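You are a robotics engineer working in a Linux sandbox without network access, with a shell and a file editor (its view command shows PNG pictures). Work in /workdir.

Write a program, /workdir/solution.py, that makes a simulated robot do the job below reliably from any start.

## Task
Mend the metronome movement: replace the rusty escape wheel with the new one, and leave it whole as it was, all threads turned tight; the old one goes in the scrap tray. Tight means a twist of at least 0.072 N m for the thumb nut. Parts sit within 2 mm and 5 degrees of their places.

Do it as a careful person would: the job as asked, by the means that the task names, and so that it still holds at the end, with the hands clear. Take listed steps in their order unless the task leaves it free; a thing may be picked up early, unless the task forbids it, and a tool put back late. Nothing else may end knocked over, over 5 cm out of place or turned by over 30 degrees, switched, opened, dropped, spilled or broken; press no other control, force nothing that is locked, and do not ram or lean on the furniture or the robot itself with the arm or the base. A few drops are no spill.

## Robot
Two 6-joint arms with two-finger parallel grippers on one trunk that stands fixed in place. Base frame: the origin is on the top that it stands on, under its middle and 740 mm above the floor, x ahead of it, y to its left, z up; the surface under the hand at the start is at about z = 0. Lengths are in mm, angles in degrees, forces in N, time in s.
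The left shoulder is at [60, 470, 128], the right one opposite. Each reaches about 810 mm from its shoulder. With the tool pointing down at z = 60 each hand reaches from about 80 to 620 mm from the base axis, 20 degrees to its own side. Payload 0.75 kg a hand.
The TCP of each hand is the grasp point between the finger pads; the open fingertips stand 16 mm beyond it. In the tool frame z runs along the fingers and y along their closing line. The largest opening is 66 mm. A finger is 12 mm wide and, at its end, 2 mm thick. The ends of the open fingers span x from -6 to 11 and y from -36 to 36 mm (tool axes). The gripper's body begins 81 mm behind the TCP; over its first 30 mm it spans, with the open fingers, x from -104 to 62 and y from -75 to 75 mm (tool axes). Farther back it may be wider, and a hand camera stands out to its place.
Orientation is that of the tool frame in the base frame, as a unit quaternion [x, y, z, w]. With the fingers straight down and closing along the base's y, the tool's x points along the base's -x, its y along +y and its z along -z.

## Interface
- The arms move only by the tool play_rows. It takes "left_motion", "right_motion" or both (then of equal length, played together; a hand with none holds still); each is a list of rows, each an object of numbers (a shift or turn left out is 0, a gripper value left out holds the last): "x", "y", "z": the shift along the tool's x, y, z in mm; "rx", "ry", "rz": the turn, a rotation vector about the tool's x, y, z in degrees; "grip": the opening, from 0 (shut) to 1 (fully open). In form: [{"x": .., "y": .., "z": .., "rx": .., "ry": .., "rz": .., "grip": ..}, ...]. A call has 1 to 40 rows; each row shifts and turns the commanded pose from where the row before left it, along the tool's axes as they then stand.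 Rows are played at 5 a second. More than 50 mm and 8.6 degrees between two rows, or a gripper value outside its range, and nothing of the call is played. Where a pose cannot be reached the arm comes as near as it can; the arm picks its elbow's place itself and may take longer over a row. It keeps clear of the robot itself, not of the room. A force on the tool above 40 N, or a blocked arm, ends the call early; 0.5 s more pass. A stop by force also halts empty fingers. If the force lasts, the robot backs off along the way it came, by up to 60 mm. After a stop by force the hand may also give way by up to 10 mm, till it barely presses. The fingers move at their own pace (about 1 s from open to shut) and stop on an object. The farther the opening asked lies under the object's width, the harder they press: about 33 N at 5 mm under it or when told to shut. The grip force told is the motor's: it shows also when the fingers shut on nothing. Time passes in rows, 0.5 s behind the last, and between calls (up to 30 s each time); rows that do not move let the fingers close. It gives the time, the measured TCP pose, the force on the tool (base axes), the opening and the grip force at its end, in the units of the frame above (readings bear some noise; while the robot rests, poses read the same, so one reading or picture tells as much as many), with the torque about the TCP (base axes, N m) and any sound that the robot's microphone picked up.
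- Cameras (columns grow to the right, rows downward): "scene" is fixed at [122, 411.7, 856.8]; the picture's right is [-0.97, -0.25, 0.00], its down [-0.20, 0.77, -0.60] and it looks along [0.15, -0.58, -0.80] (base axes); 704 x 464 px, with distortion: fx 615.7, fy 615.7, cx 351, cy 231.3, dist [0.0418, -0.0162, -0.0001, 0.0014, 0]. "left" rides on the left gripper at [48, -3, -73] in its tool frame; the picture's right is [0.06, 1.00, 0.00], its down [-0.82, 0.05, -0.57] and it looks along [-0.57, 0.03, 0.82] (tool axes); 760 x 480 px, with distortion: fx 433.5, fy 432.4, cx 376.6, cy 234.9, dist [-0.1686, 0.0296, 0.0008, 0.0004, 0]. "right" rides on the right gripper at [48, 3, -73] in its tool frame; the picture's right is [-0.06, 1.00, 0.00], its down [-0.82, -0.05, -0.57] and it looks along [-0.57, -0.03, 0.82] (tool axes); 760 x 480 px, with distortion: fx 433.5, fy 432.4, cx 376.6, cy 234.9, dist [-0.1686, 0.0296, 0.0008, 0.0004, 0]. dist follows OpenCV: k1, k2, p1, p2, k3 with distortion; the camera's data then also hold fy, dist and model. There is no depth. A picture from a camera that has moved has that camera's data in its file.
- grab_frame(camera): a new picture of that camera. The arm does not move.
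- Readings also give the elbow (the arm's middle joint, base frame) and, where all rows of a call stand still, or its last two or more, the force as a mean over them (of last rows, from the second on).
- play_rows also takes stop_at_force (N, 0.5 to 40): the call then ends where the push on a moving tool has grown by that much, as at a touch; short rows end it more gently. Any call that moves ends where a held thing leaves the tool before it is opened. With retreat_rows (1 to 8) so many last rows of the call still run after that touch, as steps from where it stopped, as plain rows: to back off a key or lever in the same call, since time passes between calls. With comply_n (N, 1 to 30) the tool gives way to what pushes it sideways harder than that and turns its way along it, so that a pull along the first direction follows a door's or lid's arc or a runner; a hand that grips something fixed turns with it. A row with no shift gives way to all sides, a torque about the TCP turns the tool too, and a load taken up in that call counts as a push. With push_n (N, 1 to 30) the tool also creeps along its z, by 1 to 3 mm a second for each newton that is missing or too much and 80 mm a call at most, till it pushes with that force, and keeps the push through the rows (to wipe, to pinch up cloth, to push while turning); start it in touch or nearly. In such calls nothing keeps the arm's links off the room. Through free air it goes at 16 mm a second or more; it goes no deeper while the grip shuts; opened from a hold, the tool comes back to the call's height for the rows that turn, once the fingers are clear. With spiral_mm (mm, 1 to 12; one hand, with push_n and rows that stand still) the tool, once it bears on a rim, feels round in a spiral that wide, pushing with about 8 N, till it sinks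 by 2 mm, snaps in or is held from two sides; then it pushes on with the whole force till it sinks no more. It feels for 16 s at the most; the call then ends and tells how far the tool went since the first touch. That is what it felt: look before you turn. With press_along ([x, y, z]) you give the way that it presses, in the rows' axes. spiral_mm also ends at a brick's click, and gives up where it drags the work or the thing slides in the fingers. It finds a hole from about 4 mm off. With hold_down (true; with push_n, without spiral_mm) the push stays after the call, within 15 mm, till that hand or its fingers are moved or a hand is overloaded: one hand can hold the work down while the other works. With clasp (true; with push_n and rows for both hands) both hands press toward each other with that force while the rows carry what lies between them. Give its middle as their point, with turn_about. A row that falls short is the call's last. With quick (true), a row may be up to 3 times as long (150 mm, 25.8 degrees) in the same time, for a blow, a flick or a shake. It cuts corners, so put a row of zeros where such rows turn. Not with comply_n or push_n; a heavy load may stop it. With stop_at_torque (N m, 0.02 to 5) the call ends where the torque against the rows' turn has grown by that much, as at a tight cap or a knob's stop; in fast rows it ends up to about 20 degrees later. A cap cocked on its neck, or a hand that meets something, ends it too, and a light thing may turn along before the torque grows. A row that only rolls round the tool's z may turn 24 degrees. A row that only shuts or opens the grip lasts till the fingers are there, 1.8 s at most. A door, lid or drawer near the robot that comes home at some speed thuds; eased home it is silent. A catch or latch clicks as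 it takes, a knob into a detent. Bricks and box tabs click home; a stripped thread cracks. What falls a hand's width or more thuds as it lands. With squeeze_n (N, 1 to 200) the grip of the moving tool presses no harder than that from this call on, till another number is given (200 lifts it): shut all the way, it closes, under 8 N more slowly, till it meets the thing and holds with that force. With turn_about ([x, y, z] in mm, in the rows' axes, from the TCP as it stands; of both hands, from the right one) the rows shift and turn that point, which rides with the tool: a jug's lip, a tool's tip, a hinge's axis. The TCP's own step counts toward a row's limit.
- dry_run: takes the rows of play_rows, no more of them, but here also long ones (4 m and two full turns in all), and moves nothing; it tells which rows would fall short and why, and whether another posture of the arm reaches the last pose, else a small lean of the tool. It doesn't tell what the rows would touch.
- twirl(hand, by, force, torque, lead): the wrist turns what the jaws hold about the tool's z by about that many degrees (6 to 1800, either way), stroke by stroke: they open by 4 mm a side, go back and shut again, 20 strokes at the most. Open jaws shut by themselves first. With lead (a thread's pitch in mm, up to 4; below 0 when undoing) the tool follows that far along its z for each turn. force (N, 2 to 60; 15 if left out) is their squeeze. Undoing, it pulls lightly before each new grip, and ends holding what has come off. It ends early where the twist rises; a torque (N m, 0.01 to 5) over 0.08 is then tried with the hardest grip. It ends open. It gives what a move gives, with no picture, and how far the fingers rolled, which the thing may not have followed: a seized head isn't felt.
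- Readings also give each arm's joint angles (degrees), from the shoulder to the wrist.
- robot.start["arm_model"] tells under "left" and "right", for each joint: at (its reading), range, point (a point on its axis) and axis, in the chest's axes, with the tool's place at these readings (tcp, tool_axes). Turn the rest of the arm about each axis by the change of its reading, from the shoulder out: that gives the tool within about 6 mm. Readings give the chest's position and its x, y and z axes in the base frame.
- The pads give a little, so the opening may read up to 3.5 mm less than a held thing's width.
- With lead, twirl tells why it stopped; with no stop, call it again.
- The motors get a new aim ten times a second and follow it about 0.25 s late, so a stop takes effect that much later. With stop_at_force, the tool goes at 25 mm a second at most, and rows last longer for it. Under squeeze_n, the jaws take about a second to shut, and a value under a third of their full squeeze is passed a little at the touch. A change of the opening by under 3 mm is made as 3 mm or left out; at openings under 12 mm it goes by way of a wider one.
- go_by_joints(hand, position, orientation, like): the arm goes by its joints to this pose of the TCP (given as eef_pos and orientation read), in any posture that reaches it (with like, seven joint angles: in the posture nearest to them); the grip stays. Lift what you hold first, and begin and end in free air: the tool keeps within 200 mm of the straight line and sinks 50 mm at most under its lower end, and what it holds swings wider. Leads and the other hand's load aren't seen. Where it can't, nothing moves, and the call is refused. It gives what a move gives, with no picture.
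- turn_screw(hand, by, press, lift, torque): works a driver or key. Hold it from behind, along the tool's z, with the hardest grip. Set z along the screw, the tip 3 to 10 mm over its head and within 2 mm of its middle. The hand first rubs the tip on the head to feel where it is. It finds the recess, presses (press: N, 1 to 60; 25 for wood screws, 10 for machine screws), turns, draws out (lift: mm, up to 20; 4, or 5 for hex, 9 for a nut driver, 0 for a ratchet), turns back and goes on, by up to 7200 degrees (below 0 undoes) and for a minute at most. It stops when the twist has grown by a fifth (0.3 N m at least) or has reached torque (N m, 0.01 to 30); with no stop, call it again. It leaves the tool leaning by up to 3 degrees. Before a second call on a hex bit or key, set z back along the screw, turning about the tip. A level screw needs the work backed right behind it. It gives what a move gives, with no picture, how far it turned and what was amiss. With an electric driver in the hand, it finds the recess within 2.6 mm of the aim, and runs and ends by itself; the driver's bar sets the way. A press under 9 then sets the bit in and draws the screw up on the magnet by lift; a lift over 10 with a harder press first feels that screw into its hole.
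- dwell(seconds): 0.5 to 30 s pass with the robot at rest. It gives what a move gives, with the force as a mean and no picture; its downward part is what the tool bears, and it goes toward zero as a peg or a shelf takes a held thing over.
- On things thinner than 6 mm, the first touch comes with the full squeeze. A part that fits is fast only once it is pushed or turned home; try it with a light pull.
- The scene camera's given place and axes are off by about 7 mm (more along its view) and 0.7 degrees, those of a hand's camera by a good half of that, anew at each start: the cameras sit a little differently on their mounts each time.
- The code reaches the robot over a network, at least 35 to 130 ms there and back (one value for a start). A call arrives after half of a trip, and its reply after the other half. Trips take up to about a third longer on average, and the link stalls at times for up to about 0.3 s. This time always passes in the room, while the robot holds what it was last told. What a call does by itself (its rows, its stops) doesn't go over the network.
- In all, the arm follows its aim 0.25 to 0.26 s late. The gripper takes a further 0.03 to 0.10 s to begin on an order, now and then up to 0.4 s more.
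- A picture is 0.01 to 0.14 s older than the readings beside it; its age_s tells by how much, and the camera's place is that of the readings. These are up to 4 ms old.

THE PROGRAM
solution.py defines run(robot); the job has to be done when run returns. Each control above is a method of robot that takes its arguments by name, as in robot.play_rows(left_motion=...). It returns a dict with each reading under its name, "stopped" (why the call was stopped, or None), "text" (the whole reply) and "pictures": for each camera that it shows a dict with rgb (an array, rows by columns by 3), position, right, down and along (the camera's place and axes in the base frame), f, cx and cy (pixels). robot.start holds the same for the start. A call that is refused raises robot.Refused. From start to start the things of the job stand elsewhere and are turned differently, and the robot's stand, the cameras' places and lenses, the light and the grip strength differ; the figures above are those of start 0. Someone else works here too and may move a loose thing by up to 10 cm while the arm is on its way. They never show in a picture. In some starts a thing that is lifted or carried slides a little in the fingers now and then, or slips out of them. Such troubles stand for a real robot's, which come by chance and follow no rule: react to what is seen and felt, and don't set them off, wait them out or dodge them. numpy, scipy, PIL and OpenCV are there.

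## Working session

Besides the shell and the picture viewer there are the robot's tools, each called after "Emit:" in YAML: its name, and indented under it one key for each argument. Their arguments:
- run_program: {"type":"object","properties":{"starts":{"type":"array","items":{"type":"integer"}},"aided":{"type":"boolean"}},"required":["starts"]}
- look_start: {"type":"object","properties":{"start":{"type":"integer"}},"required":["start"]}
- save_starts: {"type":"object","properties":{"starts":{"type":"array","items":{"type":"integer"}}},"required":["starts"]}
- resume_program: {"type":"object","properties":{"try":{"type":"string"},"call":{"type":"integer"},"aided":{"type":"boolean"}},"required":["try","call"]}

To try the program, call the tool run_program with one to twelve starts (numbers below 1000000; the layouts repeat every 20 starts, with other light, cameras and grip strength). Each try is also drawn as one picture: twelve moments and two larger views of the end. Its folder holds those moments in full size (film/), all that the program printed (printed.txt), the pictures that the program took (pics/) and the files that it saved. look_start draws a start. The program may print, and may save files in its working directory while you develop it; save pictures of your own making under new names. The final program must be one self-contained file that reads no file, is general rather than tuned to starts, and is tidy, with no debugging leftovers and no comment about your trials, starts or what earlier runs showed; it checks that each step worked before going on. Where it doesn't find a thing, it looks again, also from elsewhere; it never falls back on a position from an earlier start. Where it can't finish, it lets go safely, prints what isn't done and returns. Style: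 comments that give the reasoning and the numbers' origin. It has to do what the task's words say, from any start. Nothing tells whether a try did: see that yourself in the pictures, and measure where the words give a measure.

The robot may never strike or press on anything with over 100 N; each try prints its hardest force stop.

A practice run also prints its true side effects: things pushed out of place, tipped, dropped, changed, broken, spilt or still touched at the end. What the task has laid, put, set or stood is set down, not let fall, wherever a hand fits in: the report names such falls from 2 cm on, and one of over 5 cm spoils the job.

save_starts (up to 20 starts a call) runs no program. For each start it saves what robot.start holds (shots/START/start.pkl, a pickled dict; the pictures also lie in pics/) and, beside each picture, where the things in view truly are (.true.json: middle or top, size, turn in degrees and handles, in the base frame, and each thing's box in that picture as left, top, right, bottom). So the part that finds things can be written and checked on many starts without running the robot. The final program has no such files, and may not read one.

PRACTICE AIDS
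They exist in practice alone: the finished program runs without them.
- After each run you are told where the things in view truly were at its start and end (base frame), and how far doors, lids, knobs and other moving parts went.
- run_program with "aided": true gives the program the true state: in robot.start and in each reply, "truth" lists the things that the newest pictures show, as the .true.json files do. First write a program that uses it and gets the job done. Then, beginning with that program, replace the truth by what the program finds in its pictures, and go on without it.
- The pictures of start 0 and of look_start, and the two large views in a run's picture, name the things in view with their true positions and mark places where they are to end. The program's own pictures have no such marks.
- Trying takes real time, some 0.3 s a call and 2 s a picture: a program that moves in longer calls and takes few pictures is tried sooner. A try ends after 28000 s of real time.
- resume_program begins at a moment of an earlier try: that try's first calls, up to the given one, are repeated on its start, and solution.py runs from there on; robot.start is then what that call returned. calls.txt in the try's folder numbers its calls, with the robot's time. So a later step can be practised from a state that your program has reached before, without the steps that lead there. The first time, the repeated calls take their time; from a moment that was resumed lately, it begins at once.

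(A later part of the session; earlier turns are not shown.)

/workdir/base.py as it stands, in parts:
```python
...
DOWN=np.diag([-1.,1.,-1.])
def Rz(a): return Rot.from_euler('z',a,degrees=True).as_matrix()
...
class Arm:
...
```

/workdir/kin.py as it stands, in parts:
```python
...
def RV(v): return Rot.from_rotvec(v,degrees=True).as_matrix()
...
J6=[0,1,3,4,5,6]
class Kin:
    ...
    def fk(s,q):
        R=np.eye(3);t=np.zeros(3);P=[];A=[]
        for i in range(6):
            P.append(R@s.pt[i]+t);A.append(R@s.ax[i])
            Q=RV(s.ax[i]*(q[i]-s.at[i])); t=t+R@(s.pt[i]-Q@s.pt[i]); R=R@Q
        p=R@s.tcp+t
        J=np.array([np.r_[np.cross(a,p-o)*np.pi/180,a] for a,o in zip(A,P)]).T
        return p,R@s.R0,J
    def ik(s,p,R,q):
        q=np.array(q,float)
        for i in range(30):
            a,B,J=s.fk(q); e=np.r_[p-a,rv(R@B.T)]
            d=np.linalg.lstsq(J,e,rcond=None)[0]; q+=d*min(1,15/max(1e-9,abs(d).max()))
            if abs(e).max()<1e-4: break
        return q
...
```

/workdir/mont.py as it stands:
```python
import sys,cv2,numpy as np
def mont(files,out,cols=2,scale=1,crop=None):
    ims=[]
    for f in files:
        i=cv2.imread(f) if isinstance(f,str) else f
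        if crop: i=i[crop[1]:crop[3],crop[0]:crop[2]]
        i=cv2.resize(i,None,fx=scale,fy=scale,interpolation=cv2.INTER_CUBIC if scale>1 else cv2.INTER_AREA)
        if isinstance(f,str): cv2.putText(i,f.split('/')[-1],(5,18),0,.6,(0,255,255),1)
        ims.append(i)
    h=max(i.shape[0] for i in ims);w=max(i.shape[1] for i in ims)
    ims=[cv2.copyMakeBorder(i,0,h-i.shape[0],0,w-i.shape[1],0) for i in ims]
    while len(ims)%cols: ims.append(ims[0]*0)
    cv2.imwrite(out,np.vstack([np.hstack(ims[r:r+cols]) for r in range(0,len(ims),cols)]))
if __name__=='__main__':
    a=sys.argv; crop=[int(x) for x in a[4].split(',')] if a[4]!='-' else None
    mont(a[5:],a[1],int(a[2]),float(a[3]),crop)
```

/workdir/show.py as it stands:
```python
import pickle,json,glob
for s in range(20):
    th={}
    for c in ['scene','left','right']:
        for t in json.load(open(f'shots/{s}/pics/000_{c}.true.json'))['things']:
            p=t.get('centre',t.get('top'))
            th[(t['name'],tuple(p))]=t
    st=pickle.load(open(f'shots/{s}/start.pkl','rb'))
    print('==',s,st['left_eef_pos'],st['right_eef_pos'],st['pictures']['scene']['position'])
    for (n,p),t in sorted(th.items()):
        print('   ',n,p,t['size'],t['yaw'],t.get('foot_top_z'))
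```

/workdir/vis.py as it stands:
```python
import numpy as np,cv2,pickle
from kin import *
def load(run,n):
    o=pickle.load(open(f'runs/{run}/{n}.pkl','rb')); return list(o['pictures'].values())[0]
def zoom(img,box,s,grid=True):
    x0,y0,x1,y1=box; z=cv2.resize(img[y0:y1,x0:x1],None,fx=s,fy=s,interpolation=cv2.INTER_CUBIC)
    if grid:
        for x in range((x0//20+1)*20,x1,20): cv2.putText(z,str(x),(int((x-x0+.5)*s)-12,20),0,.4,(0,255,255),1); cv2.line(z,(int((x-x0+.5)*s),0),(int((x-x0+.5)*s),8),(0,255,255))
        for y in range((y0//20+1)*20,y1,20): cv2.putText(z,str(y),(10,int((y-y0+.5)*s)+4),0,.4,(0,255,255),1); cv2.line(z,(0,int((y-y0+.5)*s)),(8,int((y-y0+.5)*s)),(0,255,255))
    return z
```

View /workdir/pics/a.png

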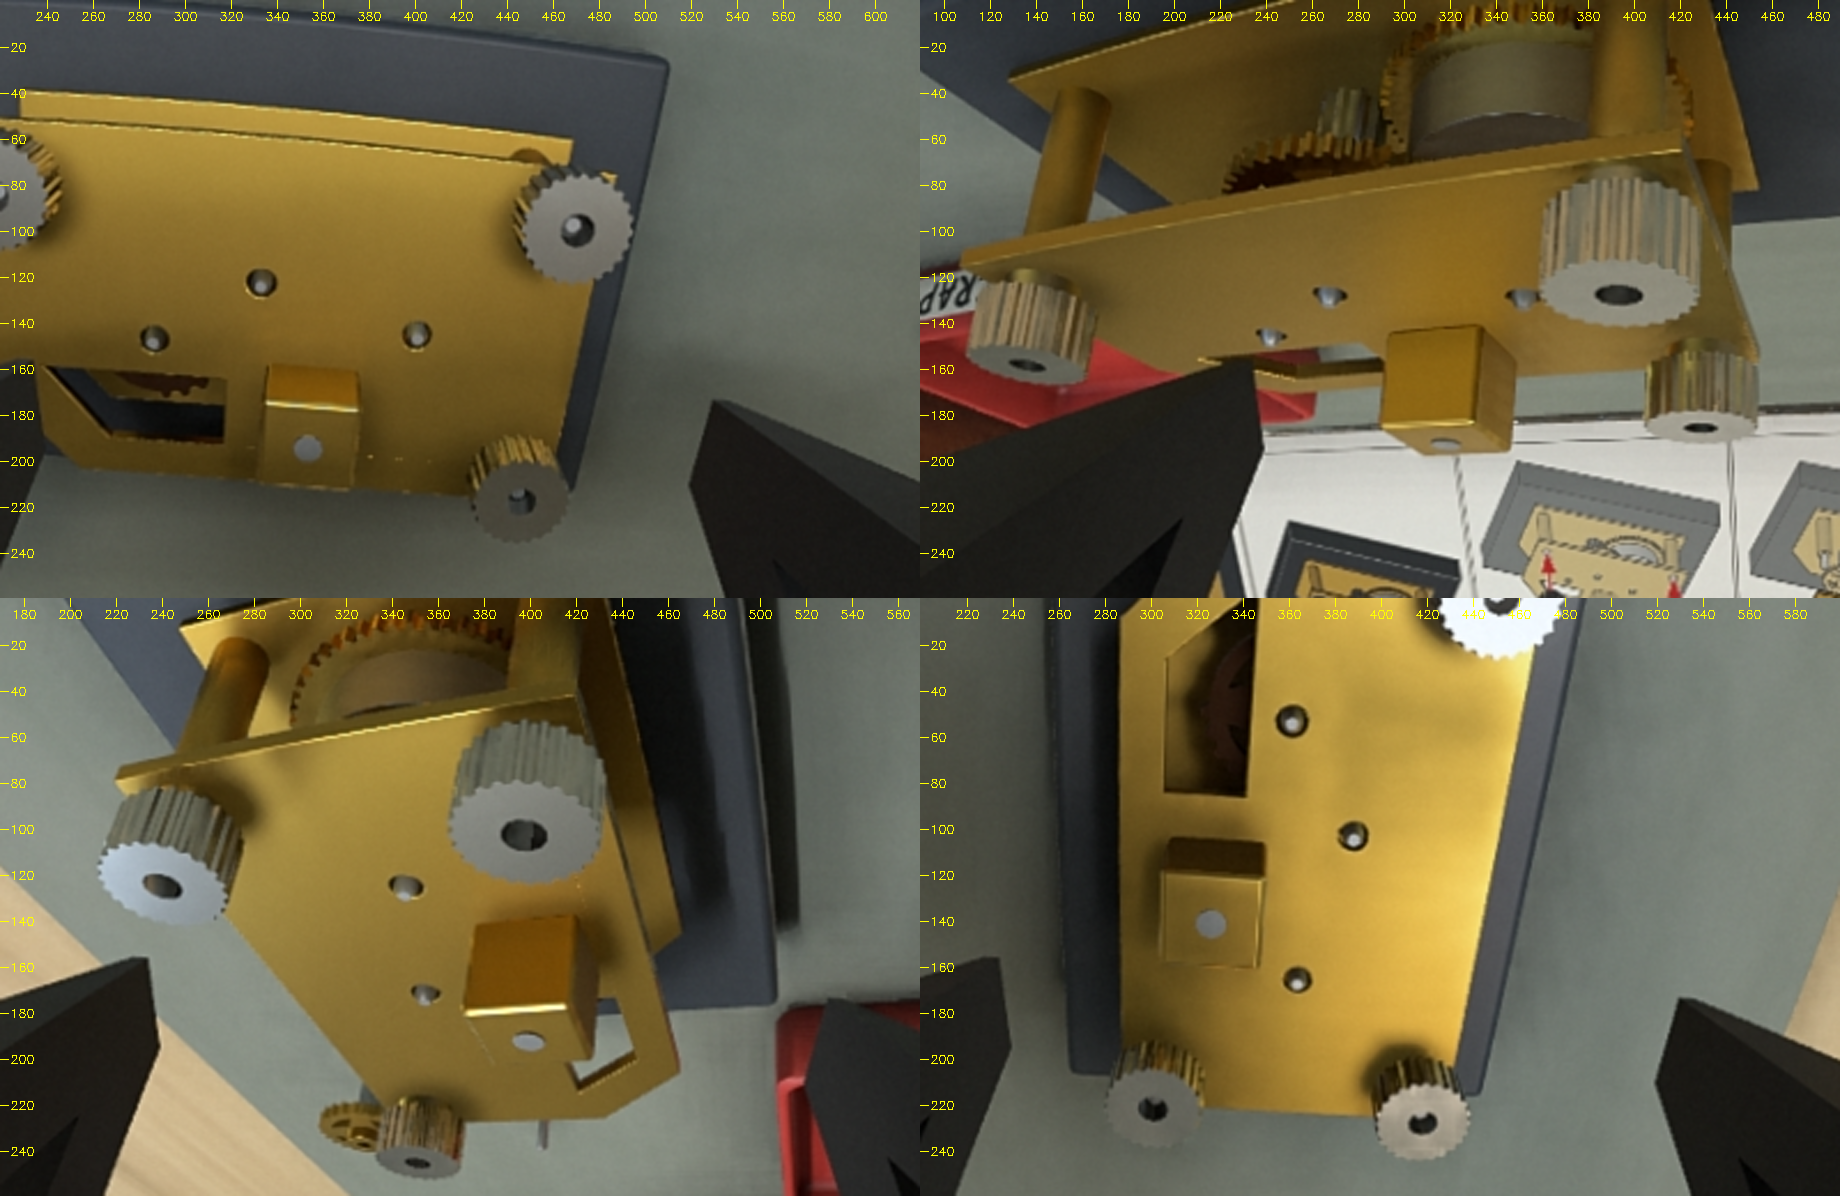

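```bash
cd /workdir; cat > ba0.py <<'E'
from vis import *
from scipy.optimize import least_squares
np.set_printoptions(precision=2,suppress=True)
V={'b0':((220,0,0),dict(nutB=(578,229),nutC=(519,499),hC=(261,283),hE=(154,339),hB=(416,335),baseNL=(669,61),backNL=(572,139),backNR=(21,91),dot=(307,448),kNR=(263,402),kNL=(360,405),kFL=(352,487),kFR=(257,483),wNR=(45,366),wNL=(227,378),wFL=(224,444),wFR=(112,440),ch1=(82,468))),
'c3':((90,920,0),dict(nutA=(1028,365),nutB=(1619,294),nutC=(1701,427),hC=(1329,296),hE=(1270,336),hB=(1522,299),dot=(1445,443),backNR=(1008,79),pNR=(962,267),pNL=(1683,150),backFL=(1758,189))),
'c0':((170,0,598),dict(nutB=(162,885),nutC=(523,834),nutA=(417,1162),hB=(405,887),hC=(425,994),dot=(528,1041),pFL=(578,698),pNL=(118,779),ch1=(679,1071),ch2=(606,1117),backNL=(180,625),baseFR=(777,1003))),
'b2':((200,920,598),dict(nutC=(1153,1108),nutB=(1422,1123),hE=(1292,720),hC=(1353,835),hB=(1297,979),dot=(1211,924),kFR=(1161,872),kNR=(1264,873),kNL=(1258,967),kFL=(1160,965),wFL=(1165,791),wNL=(1247,796),wFR=(1166,657),baseFL=(1070,1074),baseNL=(1481,1095)))}
z=60.3
G=dict(nutA=(-19,-39,71,.3,.3),nutB=(-21,38,71,.3,.3),nutC=(21,38,71,.3,.3),hC=(-6,-3,z,.3,.2),hE=(4,-19,z,.3,.2),hB=(0,20,z,.3,.2),baseNL=(-42,60,31,.5,5),baseFR=(42,-60,31,.5,5),baseFL=(42,60,31,.5,5),backNL=(-27,45,33,9,.5),backNR=(-27,-45,33,9,.5),backFL=(27,45,33,9,.5),dot=(18,5,74.5,9,.5),
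kNR=(11,0,74.3,20,.5),kNL=(11,12,74.3,20,.5),kFL=(25,12,74.3,20,.5),kFR=(25,0,74.3,20,.5),wNR=(10,-40,z,20,.2),wNL=(10,-8,z,20,.2),wFL=(22,-8,z,20,.2),wFR=(22,-30,z,20,.2),ch1=(27,-35,z,20,.2),ch2=(17,-45,z,20,.2),pNR=(-27,-45,z,9,.2),pNL=(-27,45,z,9,.2),pFL=(27,45,z,9,.2))
names=list(G); P0=np.array([G[n][:3] for n in names],float); S=np.array([[G[n][3]]*2+[G[n][4]] for n in names])
pics={v:load('004_start3',v) for v in V}
def proj(pic,R,c,P):
    Kk=np.array([[pic['f'],0,pic['cx']],[0,pic['fy'],pic['cy']],[0,0,1]])
    return cv2.projectPoints((P-c)@R,np.zeros(3),np.zeros(3),Kk,pic['dist'])[0][:,0]
def res(x):
    P=P0+x[24:].reshape(-1,3); r=[(x[24:].reshape(-1,3)/S).ravel()]
    for i,(v,((x0,ox,oy),d)) in enumerate(V.items()):
        pic=pics[v]; R=RV(x[6*i:6*i+3])@np.array([pic['right'],pic['down'],pic['along']]).T; c=pic['position']-[300,20,0]+x[6*i+3:6*i+6]
        uv=np.array([((a-ox+.5)/2.3-.5+x0,(b-oy+.5)/2.3-.5) for a,b in d.values()])
        r.append((proj(pic,R,c,P[[names.index(n) for n in d]])-uv).ravel()/.5)
    return np.concatenate(r)
s=least_squares(res,np.zeros(24+P0.size),loss='soft_l1',f_scale=2); print(np.std(s.fun))
print(s.x[:24].reshape(4,6))
for n,p in zip(names,P0+s.x[24:].reshape(-1,3)): print(n,p,end='; ')
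print({k:pics['b0'][k] for k in ['f','fy','cx','cy','dist']})
E
python3 ba0.py
```

```text
0.5033451824365736
[[ 1.64  2.63  2.52  4.58  2.02  1.19]
 [-0.32  1.08  4.61 12.02  5.06 -3.87]
 [ 0.1   4.02  1.74  2.21  6.3  -1.53]
 [ 2.11  2.84  2.67 10.31  3.46 -4.58]]
nutA [-18.95 -38.84  71.11]; nutB [-21.03  38.21  71.27]; nutC [21.03 38.   71.14]; hC [-5.97 -3.47 60.41]; hE [  3.97 -19.    60.33]; hB [ 0.01 20.02 60.48]; baseNL [-41.6   59.87  30.38]; baseFR [ 41.93 -59.99  29.21]; baseFL [41.54 60.12 30.71]; backNL [-26.75  45.38  32.38]; backNR [-27.13 -45.16  32.67]; backFL [26.61 44.81 33.  ]; dot [13.04  4.9  74.59]; kNR [ 6.58 -2.12 73.99]; kNL [ 6.33 11.65 73.63]; kFL [19.61 11.92 73.96]; kFR [19.62 -1.92 74.51]; wNR [  9.4 -35.8  60.3]; wNL [ 9.37 -7.93 60.3 ]; wFL [20.67 -7.94 60.36]; wFR [ 21.06 -25.87  60.34]; ch1 [ 27.07 -30.76  60.09]; ch2 [ 12.56 -45.37  60.3 ]; pNR [-27.01 -44.98  60.3 ]; pNL [-26.46  45.17  60.15]; pFL [27.37 44.6  60.3 ]; {'f': 433.5, 'fy': 432.4, 'cx': 376.6, 'cy': 234.9, 'dist': array([-0.17,  0.03,  0.  ,  0.  ,  0.  ])}
```

```bash
cd /workdir; python3 - <<'E'
from vis import *
from mont import mont
def g(i): return (255*np.clip(i/160.,0,1)**.55).astype(np.uint8)[:,:,::-1]
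r='003_start0'
mont([zoom(g(load(r,'a9')['rgb']),(0,120,760,480),2.2),zoom(g(load(r,'a2')['rgb']),(0,120,760,480),2.2)],'pics/a.png',1)
for s in range(0,20,2):
    st=pickle.load(open(f'shots/{s}/start.pkl','rb'))
    for h in ['left','right']:
        p=st['pictures'][h]; R=Rot.from_quat(st[h+'_orientation']).as_matrix()
        print(s,h,p['f'],p['cx'],p['cy'],np.round(R.T@(p['position']-st[h+'_eef_pos']),1),np.round(R.T@p['along'],3),np.round(R.T@p['right'],3))
E
```

```text
0 left 433.5 376.6 234.9 [ 48.1  -3.5 -72.8] [-0.573  0.033  0.819] [0.061 0.998 0.002]
0 right 433.5 376.6 234.9 [ 47.7   2.8 -73.6] [-0.573 -0.036  0.819] [-0.06   0.998  0.001]
2 left 433.5 376.6 234.9 [ 47.5  -4.1 -72.7] [-0.574  0.033  0.818] [0.059 0.998 0.001]
2 right 433.5 376.6 234.9 [ 47.5   3.  -73.3] [-0.574 -0.037  0.818] [-0.061  0.998  0.002]
4 left 433.5 376.6 234.9 [ 48.3  -3.7 -72.6] [-0.574  0.037  0.818] [ 0.062  0.998 -0.002]
4 right 433.5 376.6 234.9 [ 47.5   2.5 -73.3] [-0.574 -0.033  0.818] [-0.059  0.998 -0.001]
6 left 433.5 376.6 234.9 [ 48.5  -2.1 -72.7] [-0.574  0.036  0.818] [ 0.061  0.998 -0.001]
6 right 433.5 376.6 234.9 [ 48.3   2.7 -73.1] [-0.575 -0.033  0.818] [-0.059  0.998 -0.001]
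8 left 433.5 376.6 234.9 [ 47.1  -3.3 -72.8] [-0.572  0.035  0.819] [ 0.06   0.998 -0.001]
8 right 433.5 376.6 234.9 [ 47.6   2.9 -73.2] [-0.574 -0.035  0.818] [-0.061  0.998  0.   ]
10 left 433.5 376.6 234.9 [ 47.5  -2.4 -72.9] [-0.574  0.036  0.818] [ 0.061  0.998 -0.001]
10 right 433.5 376.6 234.9 [ 47.9   3.1 -73.4] [-0.573 -0.035  0.819] [-0.06   0.998  0.001]
12 left 433.5 376.6 234.9 [ 48.   -3.6 -73. ] [-0.573  0.035  0.819] [ 0.06   0.998 -0.   ]
12 right 433.5 376.6 234.9 [ 47.6   2.9 -73.4] [-0.573 -0.035  0.819] [-0.061  0.998 -0.   ]
14 left 433.5 376.6 234.9 [ 46.9  -2.9 -72.8] [-0.572  0.035  0.82 ] [ 0.06   0.998 -0.   ]
14 right 433.5 376.6 234.9 [ 47.6   3.2 -73.3] [-0.573 -0.034  0.819] [-0.061  0.998 -0.001]
16 left 433.5 376.6 234.9 [ 46.9  -3.4 -72.9] [-0.573  0.034  0.819] [ 0.059  0.998 -0.   ]
16 right 433.5 376.6 234.9 [ 46.9   2.7 -73.2] [-0.573 -0.035  0.819] [-0.06   0.998  0.   ]
18 left 433.5 376.6 234.9 [ 48.6  -2.6 -72.7] [-0.574  0.034  0.818] [0.06  0.998 0.001]
18 right 433.5 376.6 234.9 [ 47.5   2.6 -73.2] [-0.573 -0.035  0.819] [-0.06   0.998  0.001]
```

View /workdir/pics/a.png

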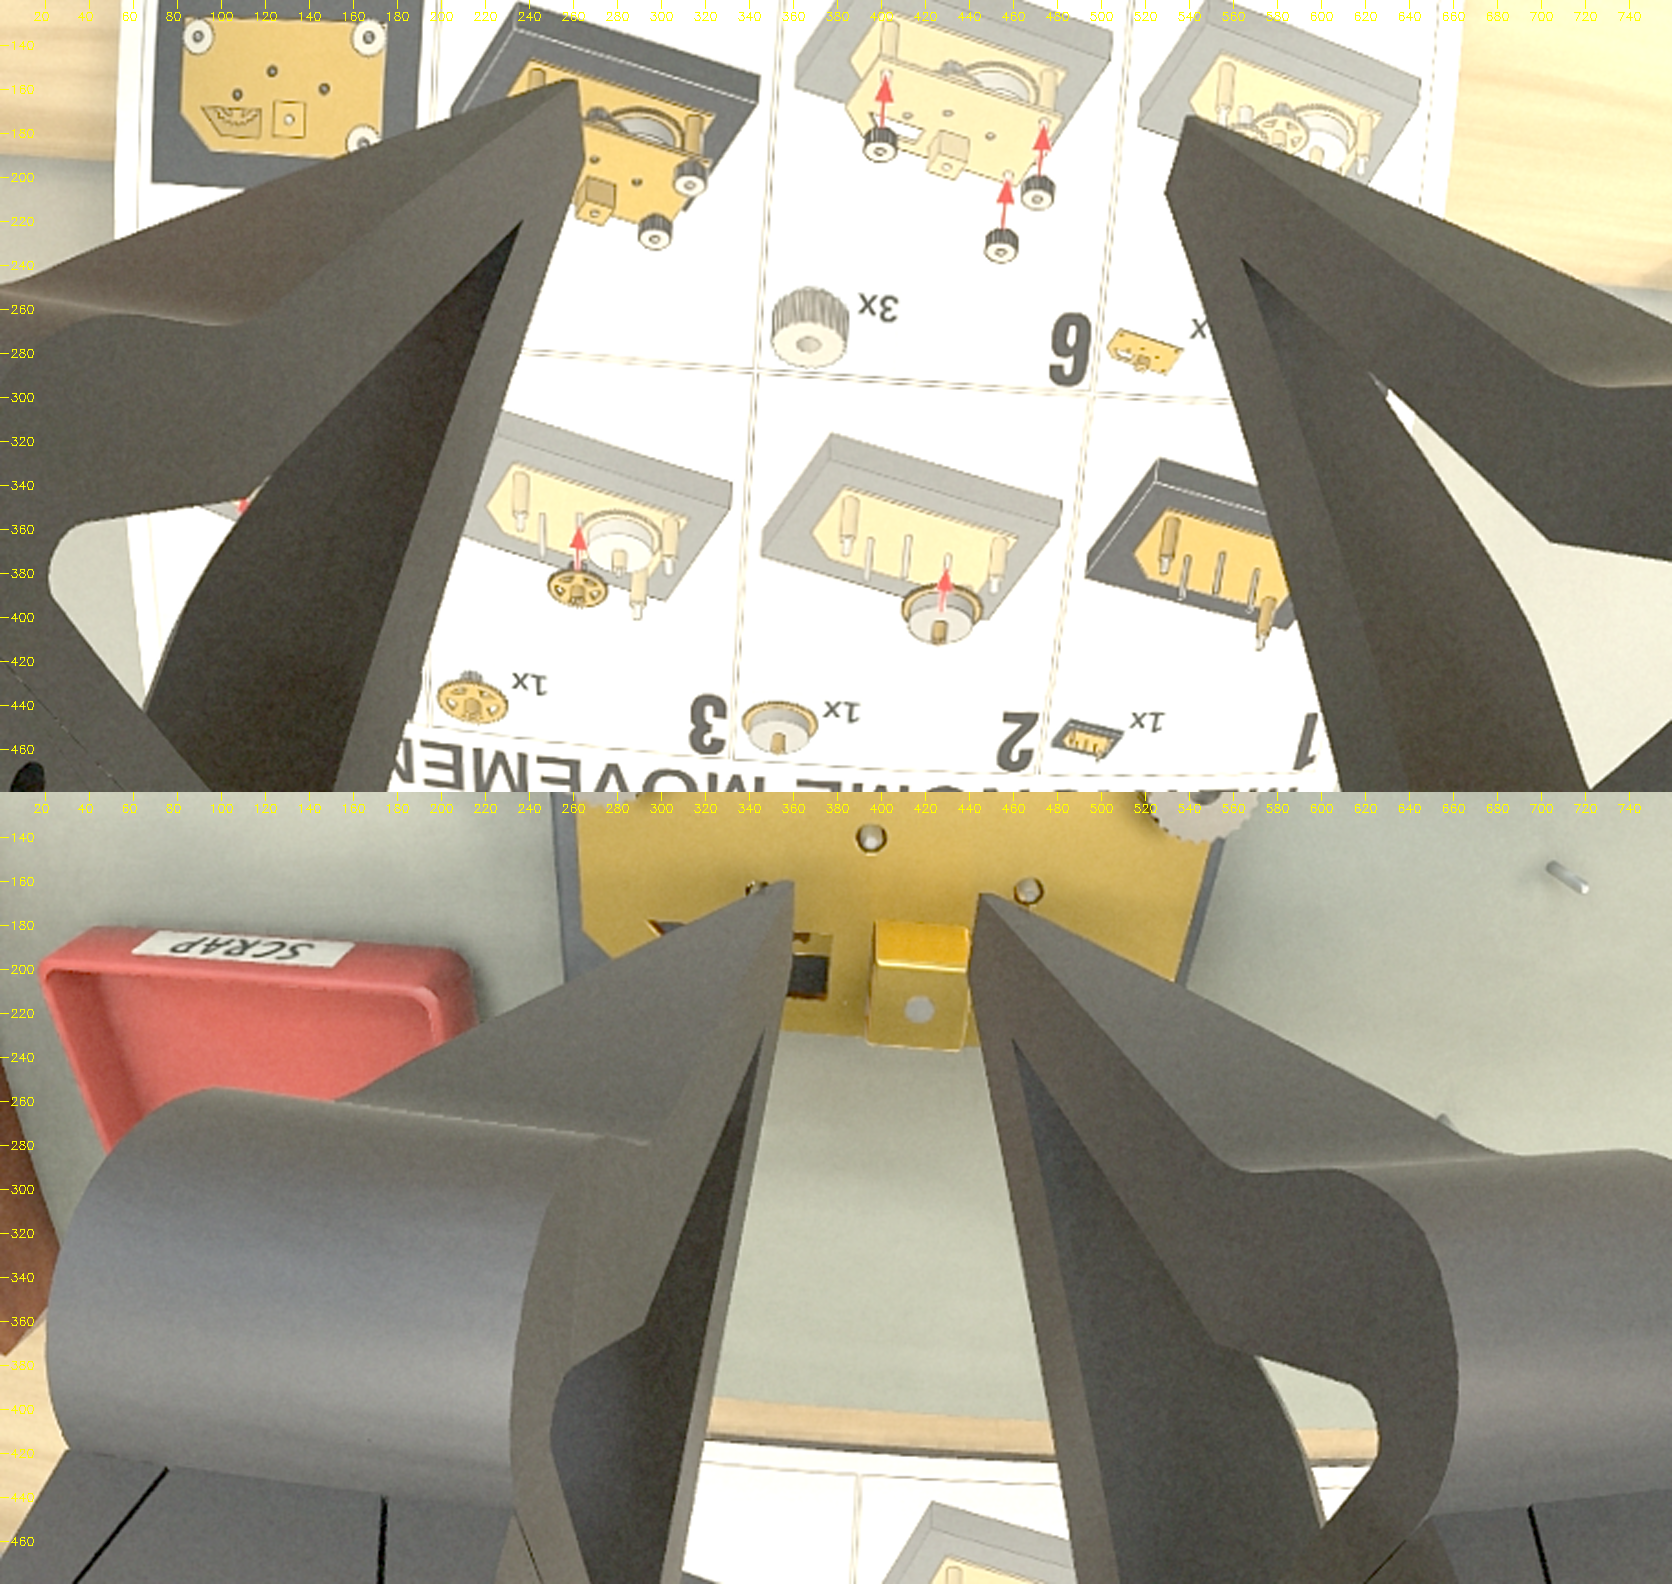

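```bash
cd /workdir
cat base.py kin.py > solution.py; cat >> solution.py <<'E'
def run(robot):
    A={h:Arm(robot,h) for h in ['left','right']}
    y0=[t for t in robot.start['truth'] if t['name']=='movement frame'][0]['centre'][1]
    log=[]
    for h,sg in [('left',1),('right',-1)]:
        L=A[h]; O=A['right' if sg>0 else 'left']; K=Kin(robot.start['arm_model'][h])
        O.go([300,-330*sg,250],DOWN)
        def snap(tag):
            o=robot.grab_frame(camera=h); log.append(dict(tag=tag,side=h,arm={k:v for k,v in L.o.items() if k!='pictures'},pic=o['pictures'][h],y0=y0,model=robot.start['arm_model'][h]))
        def go(p,R,grip=None):
            q=K.ik(np.array(p,float),R,L.q[J6]); a,B,_=K.fk(q)
            if np.linalg.norm(a-p)>.1 or q[2]<8 or abs(q[5])>170: print('skip',p,q); return False
            L.go(p,R,grip=grip); return True
        go([300,y0+sg*130,140],DOWN)
        for g in [1,.65,.33,.15]:
            L.go(L.cp,grip=g,hold=5); snap('finger')
        L.go(L.cp,grip=1,hold=3)
        for yaw in [0,45,90,135,-45,-90,-135,0]:
            if go([300,y0+sg*5,125],Rz(yaw*sg)@DOWN): snap('spin')
        rng=np.random.default_rng(1)
        for k in range(14):
            R=Rz(sg*rng.uniform(-100,10))@RV([rng.uniform(-8,8),-rng.uniform(-8,28),0])@DOWN
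            d=R@np.array([-np.sin(np.radians(24)),0,np.cos(np.radians(24))])
            p=np.array([300,y0,60])+np.r_[rng.uniform(-25,25,2),0]-d*rng.uniform(135,230)-R@[48,-3,-73.]
            p[2]=max(p[2],112)
            if go(p,R): snap('free')
        go([300,y0+sg*130,200],DOWN)
    pickle.dump(log,open('log.pkl','wb'))
E
```

```text
(no output)
```

Emit:
run_program:
  starts: [8,10,17]
  aided: true

```text
start 8: the program ran to its end; ended at 127 s after 108 calls; force stops 0; side effects: none; picture: runs/008_start8/film.png
truly, at the start (base frame, mm): spring barrel middle [300.0, 40.0, 45.0], turned -90.0 degrees; centre wheel middle [294.0, 17.0, 45.0], turned -90.0 degrees; new wheel middle [203.0, -86.0, 25.0], turned -29.0 degrees; front plate middle [300.0, 20.0, 66.0], turned -90.0 degrees; thumb nut middle [279.0, 58.0, 66.0], turned -90.0 degrees; thumb nut middle [321.0, 58.0, 66.0], turned -90.0 degrees; thumb nut middle [281.0, -19.0, 66.0], turned -90.0 degrees; rusty escape wheel middle [304.0, 1.0, 45.0], turned -90.0 degrees; scrap tray top [380.0, -115.0, 17.0], turned -90.0 degrees; metronome case middle [387.0, -242.0, 58.0], turned 0.0 degrees; scrap tray middle [380.0, -115.0, 23.0], turned -90.0 degrees; movement frame middle [300.0, 20.0, 41.0], turned -90.0 degrees; metronome workboard middle [335.0, 20.0, 13.0], turned -90.0 degrees; metronome leaflet middle [622.0, 27.0, 133.0], turned -90.0 degrees
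truly, at the end (base frame, mm): spring barrel middle [300.0, 40.0, 45.0], turned -90.0 degrees; centre wheel middle [294.0, 17.0, 45.0], turned -90.0 degrees; new wheel middle [203.0, -86.0, 25.0], turned -29.0 degrees; front plate middle [300.0, 20.0, 66.0], turned -90.0 degrees; thumb nut middle [279.0, 58.0, 66.0], turned -90.0 degrees; thumb nut middle [321.0, 58.0, 66.0], turned -90.0 degrees; thumb nut middle [281.0, -19.0, 66.0], turned -90.0 degrees; rusty escape wheel middle [304.0, 1.0, 45.0], turned -90.0 degrees; scrap tray top [380.0, -115.0, 17.0], turned -90.0 degrees; scrap tray middle [380.0, -115.0, 23.0], turned -90.0 degrees; metronome case middle [387.0, -242.0, 58.0], turned 0.0 degrees; movement frame middle [300.0, 20.0, 41.0], turned -90.0 degrees; metronome workboard middle [335.0, 20.0, 13.0], turned -90.0 degrees; metronome leaflet middle [622.0, 27.0, 133.0], turned -90.0 degrees; white plug middle [295.0, 671.0, 6.0], turned 165.0 degrees; white plug middle [255.0, 671.0, 6.0], turned 121.0 degrees
-4. ] T [ 0.21 -0.02  0.07] w 66.0 q [ 75.8  34.    0.   57.  -11.7  86.4  66.7] None
right t=102.4 cmd [289.24 -24.02 144.03] err [ 1.86 -1.98 -6.83] rot [-1.05 -0.19 -0.21] F [-2.9 -4.7 -3. ] T [ 0.14 -0.19 -0.04] w 66.0 q [60.9 28.4  0.  66.8  4.2 83.  -3.1] None
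right t=104.0 cmd [259.43 -62.72 172.98] err [ 0.77 -0.08 -6.08] rot [-1.15  0.04 -0.19] F [ 4.4 10.3  3.1] T [-0.2   0.14 -0.02] w 66.0 q [ 63.7   7.3   0.   94.5   0.4  59.8 -14.1] None
right t=107.0 cmd [218.41   5.03 182.9 ] err [ 1.09 -2.23 -0.6 ] rot [-0.17 -0.75 -0.14] F [ -2.5 -11.9  -4.3] T [ 0.22 -0.06  0.05] w 66.0 q [ 76.   24.8   0.   64.9 -11.7  85.3  82.4] None
right t=109.3 cmd [249.33 -12.79 174.23] err [-0.03  0.99 -8.93] rot [-1.24 -0.18 -0.06] F [ 3.2 14.   1.5] T [-0.24 -0.03 -0.06] w 66.0 q [ 72.7  21.6   0.   73.6 -13.3  76.6  31.5] None
right t=111.6 cmd [281.78 -30.72 177.05] err [-2.18 -1.38 -0.35] rot [-0.46 -0.32 -0.22] F [-5.9 -9.7 -3.6] T [ 0.14 -0.17 -0.03] w 66.0 q [ 61.4  21.8   0.   70.2   4.7  81.5 -34.5] None
right t=114.0 cmd [231.45 -15.11 153.01] err [ 1.35 -0.29 -2.11] rot [-0.29 -0.45 -0.21] F [1.1 6.2 1.3] T [-0.01  0.1  -0.02] w 66.0 q [ 76.5  16.5   0.   85.8 -20.   64.9  48.3] None
right t=116.3 cmd [313.67 -66.36 163.94] err [-1.27 -2.14 -0.34] rot [-0.31 -0.57 -0.28] F [-6.1 -7.5 -3. ] T [ 0.11 -0.23 -0.07] w 66.0 q [ 52.8  15.2   0.   83.9  12.9  69.5 -34.1] None
right t=117.8 cmd [294.35 -16.04 133.5 ] err [-0.35 -0.36  3.3 ] rot [ 0.02 -0.68 -0.11] F [-0.2  1.2  3.1] T [-0.16  0.16  0.  ] w 66.0 q [ 63.   16.    0.   89.6  -0.9  50.3 -15.6] None
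right t=119.0 cmd [286.34   6.7  126.39] err [ 0.46 -3.2  -0.89] rot [-0.35 -0.39 -0.21] F [-3.1 -9.1 -2. ] T [ 0.23 -0.01  0.06] w 66.0 q [67.3 24.3  0.  77.4 -8.6 63.2  0.4] None
right t=120.6 cmd [310.06 -52.81 136.97] err [ 0.84  0.81 -7.57] rot [-0.91 -0.03 -0.38] F [6.1 9.9 0.3] T [-0.16  0.04  0.02] w 66.0 q [ 55.5  15.3   0.   91.1  10.5  55.7 -25.1] None
right t=123.5 cmd [205.05  32.39 176.85] err [ 0.15 -2.89 -1.25] rot [-0.36 -0.54  0.34] F [ -2.6 -12.4  -4.3] T [0.18 0.07 0.07] w 66.0 q [ 79.   33.1   0.   52.5 -13.7  92.8  76.2] None
right t=124.9 cmd [255.13  24.17 121.94] err [  0.77  -1.57 -10.94] rot [-1.7  -0.17 -0.47] F [ 3.  12.9 -0.3] T [-0.18  0.08 -0.05] w 66.0 q [ 72.9  28.9   0.   72.6 -13.1  68.   67.8] None
right t=127.0 cmd [ 300. -110.  200.] err [ 1.8  0.6 -5.8] rot [-0.46 -0.34 -0.11] F [5.2 8.3 0.9] T [ 0.12 -0.19 -0.02] w 66.0 q [56.4 15.   0.  76.6 -0.5 88.7 56.5] None

start 10: the program ran to its end; ended at 130 s after 108 calls; force stops 0; side effects: none; picture: runs/008_start10/film.png
truly, at the start (base frame, mm): spring barrel middle [300.0, 40.0, 45.0], turned -90.0 degrees; centre wheel middle [294.0, 17.0, 45.0], turned -90.0 degrees; new wheel middle [241.0, -146.0, 25.0], turned -86.0 degrees; front plate middle [300.0, 20.0, 66.0], turned -90.0 degrees; thumb nut middle [279.0, 58.0, 66.0], turned -90.0 degrees; thumb nut middle [321.0, 58.0, 66.0], turned -90.0 degrees; thumb nut middle [281.0, -19.0, 66.0], turned -90.0 degrees; rusty escape wheel middle [304.0, 1.0, 45.0], turned -90.0 degrees; scrap tray top [405.0, 55.0, 17.0], turned -96.0 degrees; metronome case middle [388.0, -242.0, 58.0], turned 0.0 degrees; movement frame middle [300.0, 20.0, 41.0], turned -90.0 degrees; scrap tray middle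 [405.0, 55.0, 23.0], turned -96.0 degrees; metronome workboard middle [335.0, 20.0, 13.0], turned -90.0 degrees; metronome leaflet middle [604.0, 59.0, 133.0], turned -92.0 degrees
truly, at the end (base frame, mm): spring barrel middle [300.0, 40.0, 45.0], turned -90.0 degrees; centre wheel middle [294.0, 17.0, 45.0], turned -90.0 degrees; new wheel middle [241.0, -146.0, 25.0], turned -86.0 degrees; front plate middle [300.0, 20.0, 66.0], turned -90.0 degrees; thumb nut middle [279.0, 58.0, 66.0], turned -90.0 degrees; thumb nut middle [321.0, 58.0, 66.0], turned -90.0 degrees; thumb nut middle [281.0, -19.0, 66.0], turned -90.0 degrees; rusty escape wheel middle [304.0, 1.0, 45.0], turned -90.0 degrees; scrap tray top [405.0, 55.0, 17.0], turned -96.0 degrees; metronome case middle [388.0, -242.0, 58.0], turned 0.0 degrees; movement frame middle [300.0, 20.0, 41.0], turned -90.0 degrees; metronome workboard middle [335.0, 20.0, 13.0], turned -90.0 degrees; scrap tray middle [405.0, 55.0, 23.0], turned -96.0 degrees; metronome leaflet middle [604.0, 59.0, 133.0], turned -92.0 degrees; white plug middle [295.0, 671.0, 6.0], turned 165.0 degrees
.7 -2.1] T [0.19 0.04 0.03] w 65.9 q [ 75.7  33.8   0.   56.2 -11.4  87.   66.7] None
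right t=105.1 cmd [289.24 -24.02 144.03] err [ 1.36 -0.78 -7.63] rot [-0.88  0.2  -0.55] F [ 0.2 -0.6 -3.4] T [ 0.23 -0.21 -0.05] w 65.9 q [60.9 28.7  0.  66.6  4.5 83.  -2.9] None
right t=106.6 cmd [259.43 -62.72 172.98] err [ 1.67  0.22 -5.18] rot [-1.05  0.17 -0.49] F [ 5.5 11.2  1.7] T [-0.22  0.2  -0.09] w 65.9 q [ 63.5   7.4   0.   94.3   0.5  59.9 -13.9] None
right t=109.7 cmd [218.41   5.03 182.9 ] err [ 1.19 -2.13  0.6 ] rot [-0.38 -0.38 -0.15] F [ -2.9 -13.7  -5.1] T [ 0.25 -0.12  0.05] w 65.9 q [ 75.8  24.9   0.   64.5 -11.3  85.7  81.9] None
right t=112.1 cmd [249.33 -12.79 174.23] err [-0.53  1.29 -7.93] rot [-1.07  0.13 -0.38] F [ 3.7 15.6  3.3] T [-0.24  0.14 -0.12] w 65.9 q [ 72.7  21.7   0.   73.3 -13.   76.9  31.8] None
right t=114.4 cmd [281.78 -30.72 177.05] err [-1.58 -1.88  0.85] rot [-0.04 -0.7  -0.25] F [ -7.  -11.3  -4.4] T [ 0.17 -0.23 -0.07] w 65.9 q [ 61.4  21.5   0.   70.4   4.6  81.1 -34.5] None
right t=116.9 cmd [231.45 -15.11 153.01] err [ 0.55 -0.29 -0.41] rot [-0.4  -0.27  0.04] F [ 0.4 -1.  -0.6] T [0.3  0.05 0.09] w 65.9 q [ 76.5  16.4   0.   85.5 -19.7  65.2  47.9] None
right t=119.2 cmd [313.67 -66.36 163.94] err [-0.37 -2.14  1.06] rot [-0.12 -0.27 -0.16] F [-6.7 -9.  -4. ] T [ 0.14 -0.23 -0.05] w 65.9 q [ 52.5  15.2   0.   83.7  13.3  69.8 -34.5] None
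right t=120.7 cmd [294.35 -16.04 133.5 ] err [0.25 0.84 6.9 ] rot [ 0.22 -0.35 -0.2 ] F [0.3 1.8 5. ] T [-0.24  0.18 -0.04] w 65.9 q [ 62.9  16.1   0.   88.8  -0.5  51.1 -15.8] None
right t=122.0 cmd [286.34   6.7  126.39] err [-0.54 -2.2   0.41] rot [-0.13 -0.11 -0.15] F [ -5.  -12.2  -2.4] T [ 0.28 -0.04  0.03] w 65.9 q [67.3 24.3  0.  77.1 -8.1 63.4  0.2] None
right t=123.6 cmd [310.06 -52.81 136.97] err [ 1.14  0.11 -6.67] rot [-0.71  0.27 -0.32] F [ 7.8 11.2  0.7] T [-0.31  0.15  0.07] w 65.9 q [ 55.2  15.3   0.   91.   11.1  56.  -25.5] None
right t=126.5 cmd [205.05  32.39 176.85] err [ 0.35 -1.59  0.35] rot [-0.25 -0.31  0.35] F [ -2.9 -17.3  -6.1] T [0.27 0.03 0.11] w 65.9 q [ 78.9  33.4   0.   51.7 -13.4  93.2  75.9] None
right t=128.0 cmd [255.13  24.17 121.94] err [ 1.57 -0.47 -9.64] rot [-1.35 -0.02 -0.53] F [ 4.4 16.4  1.2] T [-0.3  -0.01 -0.06] w 65.9 q [ 72.7  28.9   0.   72.1 -12.7  68.2  67.6] None
right t=130.1 cmd [ 300. -110.  200.] err [ 1.3  1.4 -7.6] rot [-0.57  0.   -0.23] F [5.3 7.8 0.3] T [ 0.19 -0.21  0.  ] w 65.9 q [56.4 15.3  0.  76.5 -0.3 88.7 56.7] None

start 17: the program ran to its end; ended at 125 s after 104 calls; force stops 0; side effects: none; picture: runs/008_start17/film.png
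truly, at the start (base frame, mm): spring barrel middle [300.0, -10.0, 45.0], turned -90.0 degrees; centre wheel middle [294.0, -33.0, 45.0], turned -90.0 degrees; new wheel middle [243.0, -151.0, 25.0], turned -89.0 degrees; front plate middle [300.0, -30.0, 66.0], turned -90.0 degrees; thumb nut middle [279.0, 8.0, 66.0], turned -90.0 degrees; thumb nut middle [321.0, 8.0, 66.0], turned -90.0 degrees; thumb nut middle [281.0, -69.0, 66.0], turned -90.0 degrees; rusty escape wheel middle [304.0, -49.0, 45.0], turned -90.0 degrees; scrap tray top [362.0, -159.0, 17.0], turned 177.0 degrees; movement frame middle [300.0, -30.0, 41.0], turned -90.0 degrees; metronome workboard middle [335.0, -30.0, 13.0], turned -90.0 degrees; metronome case middle [388.0, -292.0, 58.0], turned 0.0 degrees; scrap tray middle [362.0, -159.0, 23.0], turned 177.0 degrees; metronome leaflet middle [612.0, -46.0, 133.0], turned -88.0 degrees
truly, at the end (base frame, mm): spring barrel middle [300.0, -10.0, 45.0], turned -90.0 degrees; centre wheel middle [294.0, -33.0, 45.0], turned -90.0 degrees; new wheel middle [243.0, -151.0, 25.0], turned -89.0 degrees; front plate middle [300.0, -30.0, 66.0], turned -90.0 degrees; thumb nut middle [279.0, 8.0, 66.0], turned -90.0 degrees; thumb nut middle [321.0, 8.0, 66.0], turned -90.0 degrees; thumb nut middle [281.0, -69.0, 66.0], turned -90.0 degrees; rusty escape wheel middle [304.0, -49.0, 45.0], turned -90.0 degrees; scrap tray top [362.0, -159.0, 17.0], turned 177.0 degrees; scrap tray middle [362.0, -159.0, 23.0], turned 177.0 degrees; metronome case middle [388.0, -292.0, 58.0], turned 0.0 degrees; movement frame middle [300.0, -30.0, 41.0], turned -90.0 degrees; metronome workboard middle [335.0, -30.0, 13.0], turned -90.0 degrees; metronome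 leaflet middle [612.0, -46.0, 133.0], turned -88.0 degrees
 0.9  3.  -1.5] T [0.24 0.02 0.06] w 65.5 q [ 74.3  23.1   0.   74.6 -11.5  79.1  66.7] None
right t=99.7 cmd [289.24 -74.02 144.03] err [-0.44 -1.18 -4.33] rot [-0.79 -0.16 -0.31] F [-1.6 -2.6 -4.2] T [ 0.13 -0.18 -0.04] w 65.5 q [58.  19.   0.  81.3  4.4 77.9 -6.3] None
right t=101.2 cmd [ 259.43 -112.72  172.98] err [ 0.67  0.52 -4.28] rot [-0.86  0.32 -0.55] F [5.8 9.  2.3] T [-0.16  0.18  0.  ] w 65.5 q [ 59.9  -0.8   0.  104.4   2.1  58.1 -18. ] None
right t=104.3 cmd [218.41 -44.97 182.9 ] err [ 0.79 -1.63  0.1 ] rot [-0.5  -0.38 -0.04] F [-2.8 -9.8 -4.1] T [ 0.23 -0.13  0.1 ] w 65.5 q [ 74.3  14.7   0.   80.1 -11.3  80.1  81.5] None
right t=106.6 cmd [249.33 -62.79 174.23] err [-0.43  1.19 -6.33] rot [-0.99  0.18 -0.16] F [ 3.9 13.2  2.5] T [-0.31  0.03 -0.04] w 65.5 q [ 70.6  12.    0.   87.2 -12.9  72.1  30.4] None
right t=109.0 cmd [281.78 -80.72 177.05] err [-1.58 -1.28  1.55] rot [-0.14 -0.29 -0.38] F [-6.3 -9.1 -4.4] T [ 0.2  -0.2  -0.02] w 65.5 q [ 58.1  12.8   0.   83.2   5.3  77.5 -38.1] None
right t=111.5 cmd [231.45 -65.11 153.01] err [0.55 1.61 0.19] rot [ 0.07 -0.24  0.13] F [1.2 6.8 1.8] T [0.02 0.1  0.  ] w 65.5 q [ 74.8   7.5   0.   98.  -19.8  60.8  47.5] None
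right t=113.8 cmd [ 313.67 -116.36  163.94] err [-0.97 -2.04  0.06] rot [-0.01  0.14 -0.19] F [-7.2 -7.4 -3.6] T [ 0.11 -0.2  -0.09] w 65.5 q [ 48.    8.1   0.   93.9  14.9  68.1 -39.9] None
right t=115.4 cmd [294.35 -66.04 133.5 ] err [0.55 0.74 5.1 ] rot [ 0.14 -0.44 -0.15] F [0.6 0.4 4.5] T [-0.22  0.17  0.01] w 65.5 q [ 59.5   8.2   0.  100.3   1.2  47.3 -20.1] None
right t=116.7 cmd [286.34 -43.3  126.39] err [-0.44 -1.4   1.21] rot [ 0.18 -0.16 -0.12] F [-4.5 -9.5 -1.4] T [ 0.25 -0.03  0.  ] w 65.5 q [64.7 15.5  0.  90.6 -7.7 58.  -1.8] None
right t=118.2 cmd [ 310.06 -102.81  136.97] err [ 0.14  1.71 -4.87] rot [-0.47  0.15 -0.26] F [ 6.4  8.8 -1.1] T [-0.01 -0.14 -0.01] w 65.5 q [ 51.1   8.    0.  101.1  13.   53.8 -31.1] None
right t=121.2 cmd [205.05 -17.61 176.85] err [ 0.55 -1.99  0.35] rot [ 0.04 -0.43 -0.07] F [ -2.9 -12.   -3.7] T [0.23 0.05 0.07] w 65.5 q [ 77.8  21.2   0.   71.6 -13.6  85.2  77.1] None
right t=122.7 cmd [255.13 -25.83 121.94] err [ 0.87 -1.17 -8.64] rot [-1.47 -0.03 -0.55] F [ 5.1 12.6  0.4] T [-0.28  0.02 -0.03] w 65.5 q [ 70.8  19.4   0.   87.3 -13.   62.3  67.1] None
right t=124.8 cmd [ 300. -160.  200.] err [-1.2 -0.8 -7. ] rot [-1.15  0.69 -0.23] F [ 0.2  1.2 -6.2] T [ 0.16 -0.2   0.02] w 65.5 q [52.4  7.1  0.  87.8 -0.1 86.4 52.5] None
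```

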